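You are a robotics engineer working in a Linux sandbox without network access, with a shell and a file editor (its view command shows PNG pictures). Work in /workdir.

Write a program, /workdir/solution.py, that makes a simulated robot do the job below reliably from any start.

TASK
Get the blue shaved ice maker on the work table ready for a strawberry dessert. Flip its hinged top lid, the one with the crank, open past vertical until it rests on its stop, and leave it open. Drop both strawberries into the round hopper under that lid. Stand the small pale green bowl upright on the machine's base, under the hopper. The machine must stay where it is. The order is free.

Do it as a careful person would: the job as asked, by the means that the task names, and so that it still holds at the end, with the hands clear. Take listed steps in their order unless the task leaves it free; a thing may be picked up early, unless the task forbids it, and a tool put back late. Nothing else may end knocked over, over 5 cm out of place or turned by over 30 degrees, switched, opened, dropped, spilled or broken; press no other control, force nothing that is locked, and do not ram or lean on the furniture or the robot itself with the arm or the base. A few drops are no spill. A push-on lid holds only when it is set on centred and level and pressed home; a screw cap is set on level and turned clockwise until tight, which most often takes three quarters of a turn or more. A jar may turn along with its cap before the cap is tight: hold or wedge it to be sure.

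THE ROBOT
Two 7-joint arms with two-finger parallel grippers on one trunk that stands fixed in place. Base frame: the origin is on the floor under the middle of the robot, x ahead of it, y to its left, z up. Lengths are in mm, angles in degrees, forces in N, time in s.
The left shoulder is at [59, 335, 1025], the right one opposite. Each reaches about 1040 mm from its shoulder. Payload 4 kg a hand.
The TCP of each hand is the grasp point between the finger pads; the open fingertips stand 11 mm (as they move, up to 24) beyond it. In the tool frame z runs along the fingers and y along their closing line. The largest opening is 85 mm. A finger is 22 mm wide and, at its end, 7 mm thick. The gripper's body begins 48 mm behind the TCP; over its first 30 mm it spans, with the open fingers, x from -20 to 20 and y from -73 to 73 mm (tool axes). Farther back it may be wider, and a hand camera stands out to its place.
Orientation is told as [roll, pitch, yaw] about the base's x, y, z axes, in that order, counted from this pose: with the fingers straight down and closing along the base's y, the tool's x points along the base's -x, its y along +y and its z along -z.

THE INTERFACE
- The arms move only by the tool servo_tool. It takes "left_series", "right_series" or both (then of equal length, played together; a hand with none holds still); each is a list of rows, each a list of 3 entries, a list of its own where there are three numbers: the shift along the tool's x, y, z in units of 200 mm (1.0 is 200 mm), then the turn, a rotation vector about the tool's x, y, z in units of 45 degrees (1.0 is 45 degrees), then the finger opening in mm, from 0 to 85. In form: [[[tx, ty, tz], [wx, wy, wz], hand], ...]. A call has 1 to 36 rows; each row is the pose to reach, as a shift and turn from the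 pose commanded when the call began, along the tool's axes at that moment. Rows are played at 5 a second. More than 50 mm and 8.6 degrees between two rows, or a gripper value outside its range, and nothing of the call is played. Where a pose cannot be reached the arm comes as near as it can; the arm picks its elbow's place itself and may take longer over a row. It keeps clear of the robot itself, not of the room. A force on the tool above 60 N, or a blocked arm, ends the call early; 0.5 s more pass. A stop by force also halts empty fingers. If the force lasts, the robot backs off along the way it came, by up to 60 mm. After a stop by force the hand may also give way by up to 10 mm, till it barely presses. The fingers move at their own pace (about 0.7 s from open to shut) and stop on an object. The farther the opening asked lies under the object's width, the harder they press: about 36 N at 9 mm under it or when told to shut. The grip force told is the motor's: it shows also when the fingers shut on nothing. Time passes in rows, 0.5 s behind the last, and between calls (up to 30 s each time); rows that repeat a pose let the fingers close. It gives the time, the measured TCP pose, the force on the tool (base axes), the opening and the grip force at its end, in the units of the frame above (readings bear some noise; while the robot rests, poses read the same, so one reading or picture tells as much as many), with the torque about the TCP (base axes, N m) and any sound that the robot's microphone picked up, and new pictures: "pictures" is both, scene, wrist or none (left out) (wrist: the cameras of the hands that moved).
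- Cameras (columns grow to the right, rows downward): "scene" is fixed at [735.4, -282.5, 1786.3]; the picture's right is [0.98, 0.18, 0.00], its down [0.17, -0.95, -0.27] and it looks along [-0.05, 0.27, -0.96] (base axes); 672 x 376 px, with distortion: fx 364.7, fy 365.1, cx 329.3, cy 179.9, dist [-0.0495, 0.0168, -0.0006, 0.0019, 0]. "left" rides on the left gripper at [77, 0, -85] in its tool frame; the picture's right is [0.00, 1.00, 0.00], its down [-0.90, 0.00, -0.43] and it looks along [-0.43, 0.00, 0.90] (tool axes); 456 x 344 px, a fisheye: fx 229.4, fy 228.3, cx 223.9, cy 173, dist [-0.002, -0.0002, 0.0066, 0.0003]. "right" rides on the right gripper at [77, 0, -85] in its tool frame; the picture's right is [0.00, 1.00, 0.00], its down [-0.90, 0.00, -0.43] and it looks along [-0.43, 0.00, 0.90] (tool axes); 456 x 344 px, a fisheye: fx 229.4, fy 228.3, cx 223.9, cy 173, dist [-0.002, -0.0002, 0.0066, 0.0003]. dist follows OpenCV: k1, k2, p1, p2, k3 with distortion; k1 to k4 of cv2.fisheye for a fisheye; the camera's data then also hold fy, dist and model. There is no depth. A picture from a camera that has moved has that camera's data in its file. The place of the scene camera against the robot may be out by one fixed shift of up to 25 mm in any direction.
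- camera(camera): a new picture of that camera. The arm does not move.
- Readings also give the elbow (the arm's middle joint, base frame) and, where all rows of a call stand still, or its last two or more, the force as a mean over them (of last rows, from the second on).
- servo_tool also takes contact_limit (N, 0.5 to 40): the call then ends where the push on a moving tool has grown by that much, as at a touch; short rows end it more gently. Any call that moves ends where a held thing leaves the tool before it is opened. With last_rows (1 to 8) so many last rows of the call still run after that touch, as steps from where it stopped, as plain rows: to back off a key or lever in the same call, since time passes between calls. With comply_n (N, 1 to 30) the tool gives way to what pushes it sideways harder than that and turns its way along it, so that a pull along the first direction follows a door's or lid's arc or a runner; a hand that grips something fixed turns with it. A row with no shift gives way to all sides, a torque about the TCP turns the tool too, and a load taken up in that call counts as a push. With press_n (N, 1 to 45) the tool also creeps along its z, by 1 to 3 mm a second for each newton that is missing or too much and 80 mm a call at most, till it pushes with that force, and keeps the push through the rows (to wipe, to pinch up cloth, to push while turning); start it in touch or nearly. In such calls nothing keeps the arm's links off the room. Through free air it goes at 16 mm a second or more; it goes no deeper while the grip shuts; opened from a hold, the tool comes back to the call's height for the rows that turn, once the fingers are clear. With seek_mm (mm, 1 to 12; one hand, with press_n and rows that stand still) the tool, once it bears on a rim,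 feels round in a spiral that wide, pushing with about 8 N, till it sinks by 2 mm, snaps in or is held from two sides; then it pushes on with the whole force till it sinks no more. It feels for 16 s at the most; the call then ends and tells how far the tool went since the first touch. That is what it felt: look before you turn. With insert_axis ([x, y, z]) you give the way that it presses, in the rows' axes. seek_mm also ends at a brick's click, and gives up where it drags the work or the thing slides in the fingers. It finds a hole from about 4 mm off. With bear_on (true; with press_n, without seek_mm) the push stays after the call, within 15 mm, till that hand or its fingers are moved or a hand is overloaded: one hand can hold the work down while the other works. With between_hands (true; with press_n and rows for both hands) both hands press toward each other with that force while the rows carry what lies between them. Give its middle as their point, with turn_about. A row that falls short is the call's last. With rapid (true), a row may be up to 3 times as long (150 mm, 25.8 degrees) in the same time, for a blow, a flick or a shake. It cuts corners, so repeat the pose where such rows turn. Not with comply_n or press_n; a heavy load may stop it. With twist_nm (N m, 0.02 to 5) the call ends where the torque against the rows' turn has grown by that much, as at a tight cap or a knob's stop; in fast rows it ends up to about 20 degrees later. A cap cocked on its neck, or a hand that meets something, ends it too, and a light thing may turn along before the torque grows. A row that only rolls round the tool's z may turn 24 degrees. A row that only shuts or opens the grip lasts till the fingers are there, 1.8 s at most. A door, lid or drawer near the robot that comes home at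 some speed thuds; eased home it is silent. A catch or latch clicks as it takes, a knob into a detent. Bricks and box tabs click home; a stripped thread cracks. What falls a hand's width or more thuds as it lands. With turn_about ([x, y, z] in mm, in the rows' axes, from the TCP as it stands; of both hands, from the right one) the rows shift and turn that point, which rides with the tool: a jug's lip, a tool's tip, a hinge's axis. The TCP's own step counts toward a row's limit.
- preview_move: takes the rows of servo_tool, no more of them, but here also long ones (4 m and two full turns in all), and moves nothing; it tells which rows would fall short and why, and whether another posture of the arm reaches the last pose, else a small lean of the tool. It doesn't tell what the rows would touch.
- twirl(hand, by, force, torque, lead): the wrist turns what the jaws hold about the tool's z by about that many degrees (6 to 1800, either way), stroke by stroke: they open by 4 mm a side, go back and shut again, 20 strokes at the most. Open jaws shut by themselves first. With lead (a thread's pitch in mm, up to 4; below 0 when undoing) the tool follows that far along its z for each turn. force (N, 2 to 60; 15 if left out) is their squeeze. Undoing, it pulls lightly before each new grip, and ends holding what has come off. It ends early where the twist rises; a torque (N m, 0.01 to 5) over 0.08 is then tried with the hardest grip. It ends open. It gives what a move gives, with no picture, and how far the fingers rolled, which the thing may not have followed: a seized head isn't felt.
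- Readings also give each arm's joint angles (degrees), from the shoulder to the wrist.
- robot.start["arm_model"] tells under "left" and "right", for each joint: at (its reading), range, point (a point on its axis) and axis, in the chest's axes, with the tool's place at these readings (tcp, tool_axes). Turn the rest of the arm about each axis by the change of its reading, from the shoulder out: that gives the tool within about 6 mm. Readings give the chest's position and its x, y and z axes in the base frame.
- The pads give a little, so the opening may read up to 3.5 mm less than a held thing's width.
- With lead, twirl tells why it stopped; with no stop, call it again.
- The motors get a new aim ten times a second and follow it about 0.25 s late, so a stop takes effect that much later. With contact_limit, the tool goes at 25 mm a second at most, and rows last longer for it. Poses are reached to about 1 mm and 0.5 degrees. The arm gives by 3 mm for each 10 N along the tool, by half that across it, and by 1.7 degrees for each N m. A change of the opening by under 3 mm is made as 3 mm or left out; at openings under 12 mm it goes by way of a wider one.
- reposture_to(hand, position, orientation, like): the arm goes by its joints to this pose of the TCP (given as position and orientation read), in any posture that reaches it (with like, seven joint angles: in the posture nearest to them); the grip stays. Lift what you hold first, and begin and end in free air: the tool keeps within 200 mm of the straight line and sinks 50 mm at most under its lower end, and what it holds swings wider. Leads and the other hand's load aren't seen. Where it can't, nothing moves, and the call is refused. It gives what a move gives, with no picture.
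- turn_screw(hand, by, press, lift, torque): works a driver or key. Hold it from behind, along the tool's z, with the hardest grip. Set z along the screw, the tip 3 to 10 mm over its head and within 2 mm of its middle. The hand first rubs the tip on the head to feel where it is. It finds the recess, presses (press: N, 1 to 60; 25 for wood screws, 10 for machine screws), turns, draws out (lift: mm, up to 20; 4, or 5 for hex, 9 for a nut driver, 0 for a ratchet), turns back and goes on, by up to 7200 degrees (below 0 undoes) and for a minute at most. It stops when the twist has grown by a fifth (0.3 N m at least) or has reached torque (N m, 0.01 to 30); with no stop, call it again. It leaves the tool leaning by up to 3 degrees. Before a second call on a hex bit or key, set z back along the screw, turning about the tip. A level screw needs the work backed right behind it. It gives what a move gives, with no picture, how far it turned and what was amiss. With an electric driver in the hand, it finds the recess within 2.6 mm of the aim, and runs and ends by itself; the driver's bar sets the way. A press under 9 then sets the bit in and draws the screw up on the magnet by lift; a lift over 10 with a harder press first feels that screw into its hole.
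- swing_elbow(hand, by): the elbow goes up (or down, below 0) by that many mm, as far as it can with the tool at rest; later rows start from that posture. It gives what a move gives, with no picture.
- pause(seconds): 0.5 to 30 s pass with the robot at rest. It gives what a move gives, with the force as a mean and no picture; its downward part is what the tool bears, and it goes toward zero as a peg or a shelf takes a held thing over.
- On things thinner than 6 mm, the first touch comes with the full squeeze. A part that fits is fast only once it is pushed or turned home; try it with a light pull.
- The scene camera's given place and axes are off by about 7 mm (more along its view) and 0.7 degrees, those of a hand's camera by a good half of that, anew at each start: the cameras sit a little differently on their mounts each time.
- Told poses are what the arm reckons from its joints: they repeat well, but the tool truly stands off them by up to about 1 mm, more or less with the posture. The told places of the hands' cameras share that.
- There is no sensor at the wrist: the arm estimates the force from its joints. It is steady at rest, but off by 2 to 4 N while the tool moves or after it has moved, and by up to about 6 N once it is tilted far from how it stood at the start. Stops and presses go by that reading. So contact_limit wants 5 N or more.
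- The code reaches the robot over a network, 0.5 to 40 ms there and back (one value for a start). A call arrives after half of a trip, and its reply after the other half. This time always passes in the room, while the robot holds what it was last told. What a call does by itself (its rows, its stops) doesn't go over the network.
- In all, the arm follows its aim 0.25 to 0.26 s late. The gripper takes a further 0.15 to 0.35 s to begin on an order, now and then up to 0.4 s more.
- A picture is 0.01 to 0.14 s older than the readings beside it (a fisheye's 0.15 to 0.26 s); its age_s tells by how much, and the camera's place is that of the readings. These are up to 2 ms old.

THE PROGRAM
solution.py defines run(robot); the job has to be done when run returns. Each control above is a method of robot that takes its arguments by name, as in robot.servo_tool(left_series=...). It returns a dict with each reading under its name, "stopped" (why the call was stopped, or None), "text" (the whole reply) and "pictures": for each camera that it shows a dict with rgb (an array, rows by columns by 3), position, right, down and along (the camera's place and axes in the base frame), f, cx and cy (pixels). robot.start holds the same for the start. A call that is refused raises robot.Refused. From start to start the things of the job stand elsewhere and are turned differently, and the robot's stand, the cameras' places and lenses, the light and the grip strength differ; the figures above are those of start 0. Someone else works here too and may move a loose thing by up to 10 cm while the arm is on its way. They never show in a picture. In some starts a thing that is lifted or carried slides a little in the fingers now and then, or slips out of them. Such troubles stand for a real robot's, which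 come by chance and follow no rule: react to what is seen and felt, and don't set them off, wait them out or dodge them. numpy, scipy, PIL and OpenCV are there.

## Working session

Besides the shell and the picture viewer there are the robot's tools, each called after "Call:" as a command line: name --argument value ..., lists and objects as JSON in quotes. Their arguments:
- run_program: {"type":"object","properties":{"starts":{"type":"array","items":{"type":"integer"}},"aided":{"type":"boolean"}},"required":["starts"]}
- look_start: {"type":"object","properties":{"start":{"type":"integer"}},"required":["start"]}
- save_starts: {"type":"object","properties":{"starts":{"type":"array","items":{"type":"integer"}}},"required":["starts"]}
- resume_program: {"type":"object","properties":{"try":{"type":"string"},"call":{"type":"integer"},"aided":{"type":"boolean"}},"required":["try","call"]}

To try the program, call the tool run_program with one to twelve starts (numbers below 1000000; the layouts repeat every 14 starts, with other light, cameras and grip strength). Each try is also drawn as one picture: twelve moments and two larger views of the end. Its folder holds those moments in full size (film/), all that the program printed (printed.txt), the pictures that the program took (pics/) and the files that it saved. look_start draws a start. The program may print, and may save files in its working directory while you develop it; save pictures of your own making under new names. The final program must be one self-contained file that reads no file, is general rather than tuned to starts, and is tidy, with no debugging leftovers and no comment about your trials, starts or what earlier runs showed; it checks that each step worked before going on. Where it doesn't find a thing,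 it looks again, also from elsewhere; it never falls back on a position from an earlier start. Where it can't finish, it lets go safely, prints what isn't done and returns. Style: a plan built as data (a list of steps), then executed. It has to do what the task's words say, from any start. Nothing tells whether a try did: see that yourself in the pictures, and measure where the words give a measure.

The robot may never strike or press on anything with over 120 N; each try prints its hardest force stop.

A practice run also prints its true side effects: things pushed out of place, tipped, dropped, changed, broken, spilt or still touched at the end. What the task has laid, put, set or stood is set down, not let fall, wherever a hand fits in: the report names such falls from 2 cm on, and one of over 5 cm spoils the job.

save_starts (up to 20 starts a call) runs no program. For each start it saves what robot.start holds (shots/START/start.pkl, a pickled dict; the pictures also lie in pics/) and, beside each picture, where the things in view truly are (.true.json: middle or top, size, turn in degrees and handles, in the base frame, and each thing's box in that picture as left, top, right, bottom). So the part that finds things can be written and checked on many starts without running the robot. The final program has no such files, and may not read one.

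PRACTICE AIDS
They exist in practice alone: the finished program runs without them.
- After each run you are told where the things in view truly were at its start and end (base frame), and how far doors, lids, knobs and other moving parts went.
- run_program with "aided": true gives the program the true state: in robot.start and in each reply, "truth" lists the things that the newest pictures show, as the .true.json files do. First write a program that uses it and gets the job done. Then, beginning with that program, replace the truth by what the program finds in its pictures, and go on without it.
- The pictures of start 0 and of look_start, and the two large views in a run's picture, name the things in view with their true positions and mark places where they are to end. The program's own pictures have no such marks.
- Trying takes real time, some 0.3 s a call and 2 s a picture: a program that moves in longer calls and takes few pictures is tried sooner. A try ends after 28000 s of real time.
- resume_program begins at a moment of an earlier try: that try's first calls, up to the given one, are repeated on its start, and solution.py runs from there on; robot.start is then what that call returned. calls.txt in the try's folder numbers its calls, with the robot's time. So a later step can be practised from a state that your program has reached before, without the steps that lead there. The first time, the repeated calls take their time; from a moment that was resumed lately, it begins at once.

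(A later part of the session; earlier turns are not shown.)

Call:
run_program --starts '[70006,70007,140020,140021,280001,350003,420005,560008,630010,700012,840013,910000]'

```text
start 70006: the program ran to its end; ended at 304 s after 141 calls; force stops 0; side effects: none; picture: runs/029_start70006/film.png
truly, at the start (base frame, mm): ice hopper lid middle [830.0, -53.0, 920.0], turned to -0.0 degrees (shut 0.0, open 95.0); strawberry middle [664.0, 168.0, 725.0], turned -126.0 degrees; strawberry middle [878.0, 209.0, 725.0], turned -1.0 degrees; small side bowl middle [840.0, -333.0, 731.0], turned 31.0 degrees; shaved ice stand top [830.0, -70.0, 722.0], turned 0.0 degrees
truly, at the end (base frame, mm): ice hopper lid middle [830.0, 20.0, 974.0], turned to 95.0 degrees (shut 0.0, open 95.0); strawberry middle [824.0, -43.0, 866.0], turned -77.0 degrees; ice hopper top [830.0, -50.0, 853.0], turned 0.0 degrees; strawberry middle [821.0, -76.0, 867.0], turned -133.0 degrees; small side bowl middle [831.0, -72.0, 743.0], turned 45.0 degrees
truly, parts that move: ice hopper lid turns from 0 (shut) to 95 (open) degrees: -0 at the start, -0 to 95 on the way, 95 at the end; shaved ice crank turns from 0 (shut) to 360 (open) degrees: -0 at the start, -0.2 to -0 on the way, -0.2 at the end; dumpling press leaf turns from 0 (shut) to 180 (open) degrees: -0 at the start, -0 to -0 on the way, -0 at the end; hot water key slides from 0 (shut) to 2 (open) mm: -0 at the start, -0 to -0 on the way, -0 at the end
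The machine is ready.

start 70007: the program ran to its end; ended at 319 s after 148 calls; force stops 0; side effects: none; picture: runs/029_start70007/film.png
truly, at the start (base frame, mm): ice hopper lid middle [780.0, -3.0, 920.0], turned to -0.0 degrees (shut 0.0, open 95.0); strawberry middle [658.0, 20.0, 725.0], turned -49.0 degrees; strawberry middle [786.0, 174.0, 725.0], turned -90.0 degrees; small side bowl middle [671.0, -275.0, 731.0], turned -32.0 degrees; shaved ice stand top [780.0, -20.0, 722.0], turned 0.0 degrees
truly, at the end (base frame, mm): ice hopper lid middle [780.0, 70.0, 974.0], turned to 95.0 degrees (shut 0.0, open 95.0); strawberry middle [771.0, -16.0, 866.0], turned -81.0 degrees; ice hopper top [780.0, 0.0, 853.0], turned 0.0 degrees; strawberry middle [789.0, 7.0, 868.0], turned -59.0 degrees; small side bowl middle [780.0, -20.0, 743.0], turned -34.0 degrees; shaved ice stand top [780.0, -20.0, 722.0], turned 0.0 degrees; shaved ice crank middle [823.0, 105.0, 968.0], turned to -0.3 degrees (shut 0.0, open 360.0)
truly, parts that move: ice hopper lid turns from 0 (shut) to 95 (open) degrees: -0 at the start, -0 to 95 on the way, 95 at the end; shaved ice crank turns from 0 (shut) to 360 (open) degrees: -0 at the start, -0.3 to -0 on the way, -0.3 at the end; dumpling press leaf turns from 0 (shut) to 180 (open) degrees: -0 at the start, -0 to -0 on the way, -0 at the end; hot water key slides from 0 (shut) to 2 (open) mm: -0 at the start, -0 to -0 on the way, -0 at the end
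The machine is ready.

start 140020: the program ran to its end; ended at 328 s after 161 calls; force stops 0; side effects: none; picture: runs/029_start140020/film.png
truly, at the start (base frame, mm): ice hopper lid middle [830.0, -53.0, 920.0], turned to -0.0 degrees (shut 0.0, open 95.0); strawberry middle [664.0, 168.0, 725.0], turned -126.0 degrees; strawberry middle [878.0, 209.0, 725.0], turned -1.0 degrees; small side bowl middle [840.0, -333.0, 731.0], turned 31.0 degrees; shaved ice stand top [830.0, -70.0, 722.0], turned 0.0 degrees
truly, at the end (base frame, mm): ice hopper lid middle [830.0, 20.0, 974.0], turned to 95.0 degrees (shut 0.0, open 95.0); strawberry middle [842.0, -75.0, 866.0], turned 119.0 degrees; ice hopper top [830.0, -50.0, 853.0], turned 0.0 degrees; strawberry middle [806.0, -65.0, 869.0], turned -137.0 degrees; small side bowl middle [831.0, -73.0, 743.0], turned 47.0 degrees
truly, parts that move: ice hopper lid turns from 0 (shut) to 95 (open) degrees: -0 at the start, -0 to 95 on the way, 95 at the end; shaved ice crank turns from 0 (shut) to 360 (open) degrees: -0 at the start, -0.3 to -0 on the way, -0.3 at the end; dumpling press leaf turns from 0 (shut) to 180 (open) degrees: -0 at the start, -0 to -0 on the way, -0 at the end
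The machine is ready.

start 140021: the program ran to its end; ended at 338 s after 163 calls; force stops 0; side effects: none; picture: runs/029_start140021/film.png
truly, at the start (base frame, mm): ice hopper lid middle [780.0, -3.0, 920.0], turned to -0.0 degrees (shut 0.0, open 95.0); strawberry middle [658.0, 20.0, 725.0], turned -49.0 degrees; strawberry middle [786.0, 174.0, 725.0], turned -90.0 degrees; small side bowl middle [671.0, -275.0, 731.0], turned -32.0 degrees; shaved ice stand top [780.0, -20.0, 722.0], turned 0.0 degrees
truly, at the end (base frame, mm): ice hopper lid middle [780.0, 70.0, 974.0], turned to 95.0 degrees (shut 0.0, open 95.0); strawberry middle [765.0, -15.0, 868.0], turned -93.0 degrees; ice hopper top [780.0, 0.0, 853.0], turned 0.0 degrees; strawberry middle [792.0, -2.0, 868.0], turned -60.0 degrees; small side bowl middle [782.0, -18.0, 743.0], turned -21.0 degrees; shaved ice stand top [780.0, -20.0, 722.0], turned 0.0 degrees; shaved ice crank middle [823.0, 104.0, 968.0], turned to -0.2 degrees (shut 0.0, open 360.0)
truly, parts that move: ice hopper lid turns from 0 (shut) to 95 (open) degrees: -0 at the start, -0 to 95 on the way, 95 at the end; shaved ice crank turns from 0 (shut) to 360 (open) degrees: -0 at the start, -0.2 to -0 on the way, -0.2 at the end; dumpling press leaf turns from 0 (shut) to 180 (open) degrees: -0 at the start, -0 to -0 on the way, -0 at the end
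The machine is ready.

start 280001: the program ran to its end; ended at 326 s after 164 calls; force stops 0; side effects: none; picture: runs/029_start280001/film.png
truly, at the start (base frame, mm): ice hopper lid middle [830.0, -103.0, 920.0], turned to -0.0 degrees (shut 0.0, open 95.0); strawberry middle [902.0, 63.0, 725.0], turned 172.0 degrees; ice hopper top [830.0, -100.0, 853.0], turned 0.0 degrees; strawberry middle [941.0, 381.0, 725.0], turned -72.0 degrees; small side bowl middle [812.0, -340.0, 731.0], turned -32.0 degrees; shaved ice stand top [830.0, -120.0, 722.0], turned 0.0 degrees
truly, at the end (base frame, mm): ice hopper lid middle [830.0, -30.0, 974.0], turned to 95.0 degrees (shut 0.0, open 95.0); strawberry middle [817.0, -122.0, 866.0], turned 47.0 degrees; ice hopper top [830.0, -100.0, 853.0], turned 0.0 degrees; strawberry middle [838.0, -78.0, 867.0], turned 47.0 degrees; small side bowl middle [831.0, -119.0, 743.0], turned -21.0 degrees
truly, parts that move: ice hopper lid turns from 0 (shut) to 95 (open) degrees: -0 at the start, -0 to 95 on the way, 95 at the end; shaved ice crank turns from 0 (shut) to 360 (open) degrees: -0 at the start, -0.3 to -0 on the way, -0.3 at the end; dumpling press leaf turns from 0 (shut) to 180 (open) degrees: -0 at the start, -0 to -0 on the way, -0 at the end; rice cooker start key slides from 0 (shut) to 2 (open) mm: -0 at the start, -0 to -0 on the way, -0 at the end; hot water unlock key slides from 0 (shut) to 2 (open) mm: -0 at the start, -0 to -0 on the way, -0 at the end
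The machine is ready.

start 350003: the program ran to its end; ended at 320 s after 157 calls; force stops 0; side effects: none; picture: runs/029_start350003/film.png
truly, at the start (base frame, mm): ice hopper lid middle [780.0, -3.0, 920.0], turned to -0.0 degrees (shut 0.0, open 95.0); strawberry middle [766.0, 169.0, 725.0], turned 142.0 degrees; strawberry middle [683.0, 141.0, 725.0], turned 91.0 degrees; small side bowl middle [757.0, -188.0, 731.0], turned 117.0 degrees; shaved ice stand top [780.0, -20.0, 722.0], turned 0.0 degrees
truly, at the end (base frame, mm): ice hopper lid middle [780.0, 70.0, 974.0], turned to 95.0 degrees (shut 0.0, open 95.0); strawberry middle [761.0, -19.0, 868.0], turned 117.0 degrees; ice hopper top [780.0, 0.0, 853.0], turned 0.0 degrees; strawberry middle [797.0, 11.0, 867.0], turned 172.0 degrees; small side bowl middle [781.0, -23.0, 743.0], turned 131.0 degrees; shaved ice stand top [780.0, -20.0, 722.0], turned 0.0 degrees; shaved ice crank middle [823.0, 104.0, 968.0], turned to -0.2 degrees (shut 0.0, open 360.0)
truly, parts that move: ice hopper lid turns from 0 (shut) to 95 (open) degrees: -0 at the start, -0 to 95 on the way, 95 at the end; shaved ice crank turns from 0 (shut) to 360 (open) degrees: -0 at the start, -0.2 to -0 on the way, -0.2 at the end; dumpling press leaf turns from 0 (shut) to 180 (open) degrees: -0 at the start, -0 to -0 on the way, -0 at the end
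The machine is ready.

start 420005: the program ran to its end; ended at 346 s after 164 calls; force stops 0; side effects: none; picture: runs/029_start420005/film.png
truly, at the start (base frame, mm): ice hopper lid middle [830.0, -53.0, 920.0], turned to -0.0 degrees (shut 0.0, open 95.0); strawberry middle [692.0, 121.0, 725.0], turned -21.0 degrees; ice hopper top [830.0, -50.0, 853.0], turned 0.0 degrees; strawberry middle [879.0, 195.0, 725.0], turned -10.0 degrees; small side bowl middle [744.0, -435.0, 731.0], turned 53.0 degrees; shaved ice stand top [830.0, -70.0, 722.0], turned 0.0 degrees
truly, at the end (base frame, mm): ice hopper lid middle [830.0, 20.0, 974.0], turned to 95.0 degrees (shut 0.0, open 95.0); strawberry middle [837.0, -46.0, 867.0], turned 30.0 degrees; ice hopper top [830.0, -50.0, 853.0], turned 0.0 degrees; strawberry middle [806.0, -57.0, 867.0], turned -50.0 degrees; small side bowl middle [832.0, -71.0, 743.0], turned 65.0 degrees
truly, parts that move: ice hopper lid turns from 0 (shut) to 95 (open) degrees: -0 at the start, -0 to 95 on the way, 95 at the end; shaved ice crank turns from 0 (shut) to 360 (open) degrees: -0 at the start, -0.3 to -0 on the way, -0.3 at the end; dumpling press leaf turns from 0 (shut) to 180 (open) degrees: -0 at the start, -0 to -0 on the way, -0 at the end
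The machine is ready.

start 560008: the program ran to its end; ended at 332 s after 156 calls; force stops 0; side effects: none; picture: runs/029_start560008/film.png
truly, at the start (base frame, mm): ice hopper lid middle [830.0, -103.0, 920.0], turned to -0.0 degrees (shut 0.0, open 95.0); strawberry middle [693.0, 19.0, 725.0], turned 26.0 degrees; strawberry middle [680.0, 301.0, 725.0], turned -83.0 degrees; small side bowl middle [873.0, -271.0, 731.0], turned 170.0 degrees; shaved ice stand top [830.0, -120.0, 722.0], turned 0.0 degrees
truly, at the end (base frame, mm): ice hopper lid middle [830.0, -30.0, 974.0], turned to 95.0 degrees (shut 0.0, open 95.0); strawberry middle [826.0, -125.0, 866.0], turned -81.0 degrees; ice hopper top [830.0, -100.0, 853.0], turned 0.0 degrees; strawberry middle [837.0, -74.0, 867.0], turned 22.0 degrees; small side bowl middle [832.0, -121.0, 743.0], turned -177.0 degrees
truly, parts that move: ice hopper lid turns from 0 (shut) to 95 (open) degrees: -0 at the start, -0 to 95 on the way, 95 at the end; shaved ice crank turns from 0 (shut) to 360 (open) degrees: -0 at the start, -0.3 to -0 on the way, -0.3 at the end; dumpling press leaf turns from 0 (shut) to 180 (open) degrees: -0 at the start, -0 to -0 on the way, -0 at the end
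The machine is ready.

start 630010: the program ran to its end; ended at 365 s after 176 calls; force stops 0; side effects: none; picture: runs/029_start630010/film.png
truly, at the start (base frame, mm): ice hopper lid middle [880.0, -103.0, 920.0], turned to -0.0 degrees (shut 0.0, open 95.0); strawberry middle [845.0, 282.0, 725.0], turned -29.0 degrees; ice hopper top [880.0, -100.0, 853.0], turned 0.0 degrees; strawberry middle [941.0, 114.0, 725.0], turned 84.0 degrees; small side bowl middle [837.0, -536.0, 731.0], turned 138.0 degrees; shaved ice stand top [880.0, -120.0, 722.0], turned 0.0 degrees
truly, at the end (base frame, mm): ice hopper lid middle [880.0, -30.0, 974.0], turned to 95.0 degrees (shut 0.0, open 95.0); strawberry middle [904.0, -94.0, 867.0], turned 37.0 degrees; ice hopper top [880.0, -100.0, 853.0], turned 0.0 degrees; strawberry middle [871.0, -106.0, 866.0], turned 78.0 degrees; small side bowl middle [878.0, -122.0, 743.0], turned 156.0 degrees
truly, parts that move: ice hopper lid turns from 0 (shut) to 95 (open) degrees: -0 at the start, -0 to 95 on the way, 95 at the end; shaved ice crank turns from 0 (shut) to 360 (open) degrees: -0 at the start, -0.3 to -0 on the way, -0.3 at the end; dumpling press leaf turns from 0 (shut) to 180 (open) degrees: -0 at the start, -0 to -0 on the way, -0 at the end
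The machine is ready.

start 700012: the program ran to its end; ended at 321 s after 146 calls; force stops 0; side effects: none; picture: runs/029_start700012/film.png
truly, at the start (base frame, mm): ice hopper lid middle [830.0, -53.0, 920.0], turned to -0.0 degrees (shut 0.0, open 95.0); strawberry middle [830.0, 198.0, 725.0], turned 34.0 degrees; ice hopper top [830.0, -50.0, 853.0], turned 0.0 degrees; strawberry middle [841.0, 377.0, 725.0], turned -16.0 degrees; small side bowl middle [743.0, -372.0, 731.0], turned -28.0 degrees; shaved ice stand top [830.0, -70.0, 722.0], turned 0.0 degrees
truly, at the end (base frame, mm): ice hopper lid middle [830.0, 20.0, 974.0], turned to 95.0 degrees (shut 0.0, open 95.0); strawberry middle [840.0, -35.0, 866.0], turned 55.0 degrees; ice hopper top [830.0, -50.0, 853.0], turned 0.0 degrees; strawberry middle [813.0, -70.0, 867.0], turned -84.0 degrees; small side bowl middle [835.0, -67.0, 743.0], turned -20.0 degrees
truly, parts that move: ice hopper lid turns from 0 (shut) to 95 (open) degrees: -0 at the start, -0 to 95 on the way, 95 at the end; shaved ice crank turns from 0 (shut) to 360 (open) degrees: -0 at the start, -0.3 to -0 on the way, -0.3 at the end; dumpling press leaf turns from 0 (shut) to 180 (open) degrees: -0 at the start, -0 to -0 on the way, -0 at the end; hot water unlock key slides from 0 (shut) to 2 (open) mm: -0 at the start, -0 to -0 on the way, -0 at the end
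The machine is ready.

start 840013: the program ran to its end; ended at 352 s after 158 calls; force stops 0; side effects: none; picture: runs/029_start840013/film.png
truly, at the start (base frame, mm): ice hopper lid middle [830.0, -53.0, 920.0], turned to -0.0 degrees (shut 0.0, open 95.0); strawberry middle [796.0, 280.0, 725.0], turned -158.0 degrees; strawberry middle [766.0, 355.0, 725.0], turned -106.0 degrees; small side bowl middle [828.0, -428.0, 731.0], turned 52.0 degrees; shaved ice stand top [830.0, -70.0, 722.0], turned 0.0 degrees
truly, at the end (base frame, mm): ice hopper lid middle [830.0, 20.0, 974.0], turned to 95.0 degrees (shut 0.0, open 95.0); strawberry middle [827.0, -56.0, 866.0], turned -62.0 degrees; ice hopper top [830.0, -50.0, 853.0], turned 0.0 degrees; strawberry middle [854.0, -38.0, 866.0], turned -177.0 degrees; small side bowl middle [831.0, -69.0, 743.0], turned 64.0 degrees; shaved ice stand top [830.0, -70.0, 722.0], turned 0.0 degrees
truly, parts that move: ice hopper lid turns from 0 (shut) to 95 (open) degrees: -0 at the start, -0 to 95 on the way, 95 at the end; shaved ice crank turns from 0 (shut) to 360 (open) degrees: -0 at the start, -0.3 to -0 on the way, -0.3 at the end; dumpling press leaf turns from 0 (shut) to 180 (open) degrees: -0 at the start, -0 to -0 on the way, -0 at the end
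The machine is ready.

start 910000: the program ran to its end; ended at 310 s after 148 calls; force stops 0; side effects: none; picture: runs/029_start910000/film.png
truly, at the start (base frame, mm): ice hopper lid middle [880.0, -53.0, 920.0], turned to -0.0 degrees (shut 0.0, open 95.0); strawberry middle [825.0, 81.0, 725.0], turned -178.0 degrees; ice hopper top [880.0, -50.0, 853.0], turned 0.0 degrees; strawberry middle [739.0, 207.0, 725.0], turned 144.0 degrees; small side bowl middle [920.0, -320.0, 731.0], turned 108.0 degrees; shaved ice stand top [880.0, -70.0, 722.0], turned 0.0 degrees
truly, at the end (base frame, mm): ice hopper lid middle [880.0, 20.0, 974.0], turned to 95.0 degrees (shut 0.0, open 95.0); strawberry middle [883.0, -61.0, 867.0], turned -117.0 degrees; ice hopper top [880.0, -50.0, 853.0], turned 0.0 degrees; strawberry middle [880.0, -22.0, 867.0], turned -104.0 degrees; small side bowl middle [881.0, -72.0, 743.0], turned 121.0 degrees; shaved ice stand top [880.0, -70.0, 722.0], turned 0.0 degrees
truly, parts that move: ice hopper lid turns from 0 (shut) to 95 (open) degrees: -0 at the start, -0 to 95 on the way, 95 at the end; shaved ice crank turns from 0 (shut) to 360 (open) degrees: -0 at the start, -0.3 to -0 on the way, -0.3 at the end; dumpling press leaf turns from 0 (shut) to 180 (open) degrees: -0 at the start, -0 to -0 on the way, -0 at the end
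The machine is ready.
```

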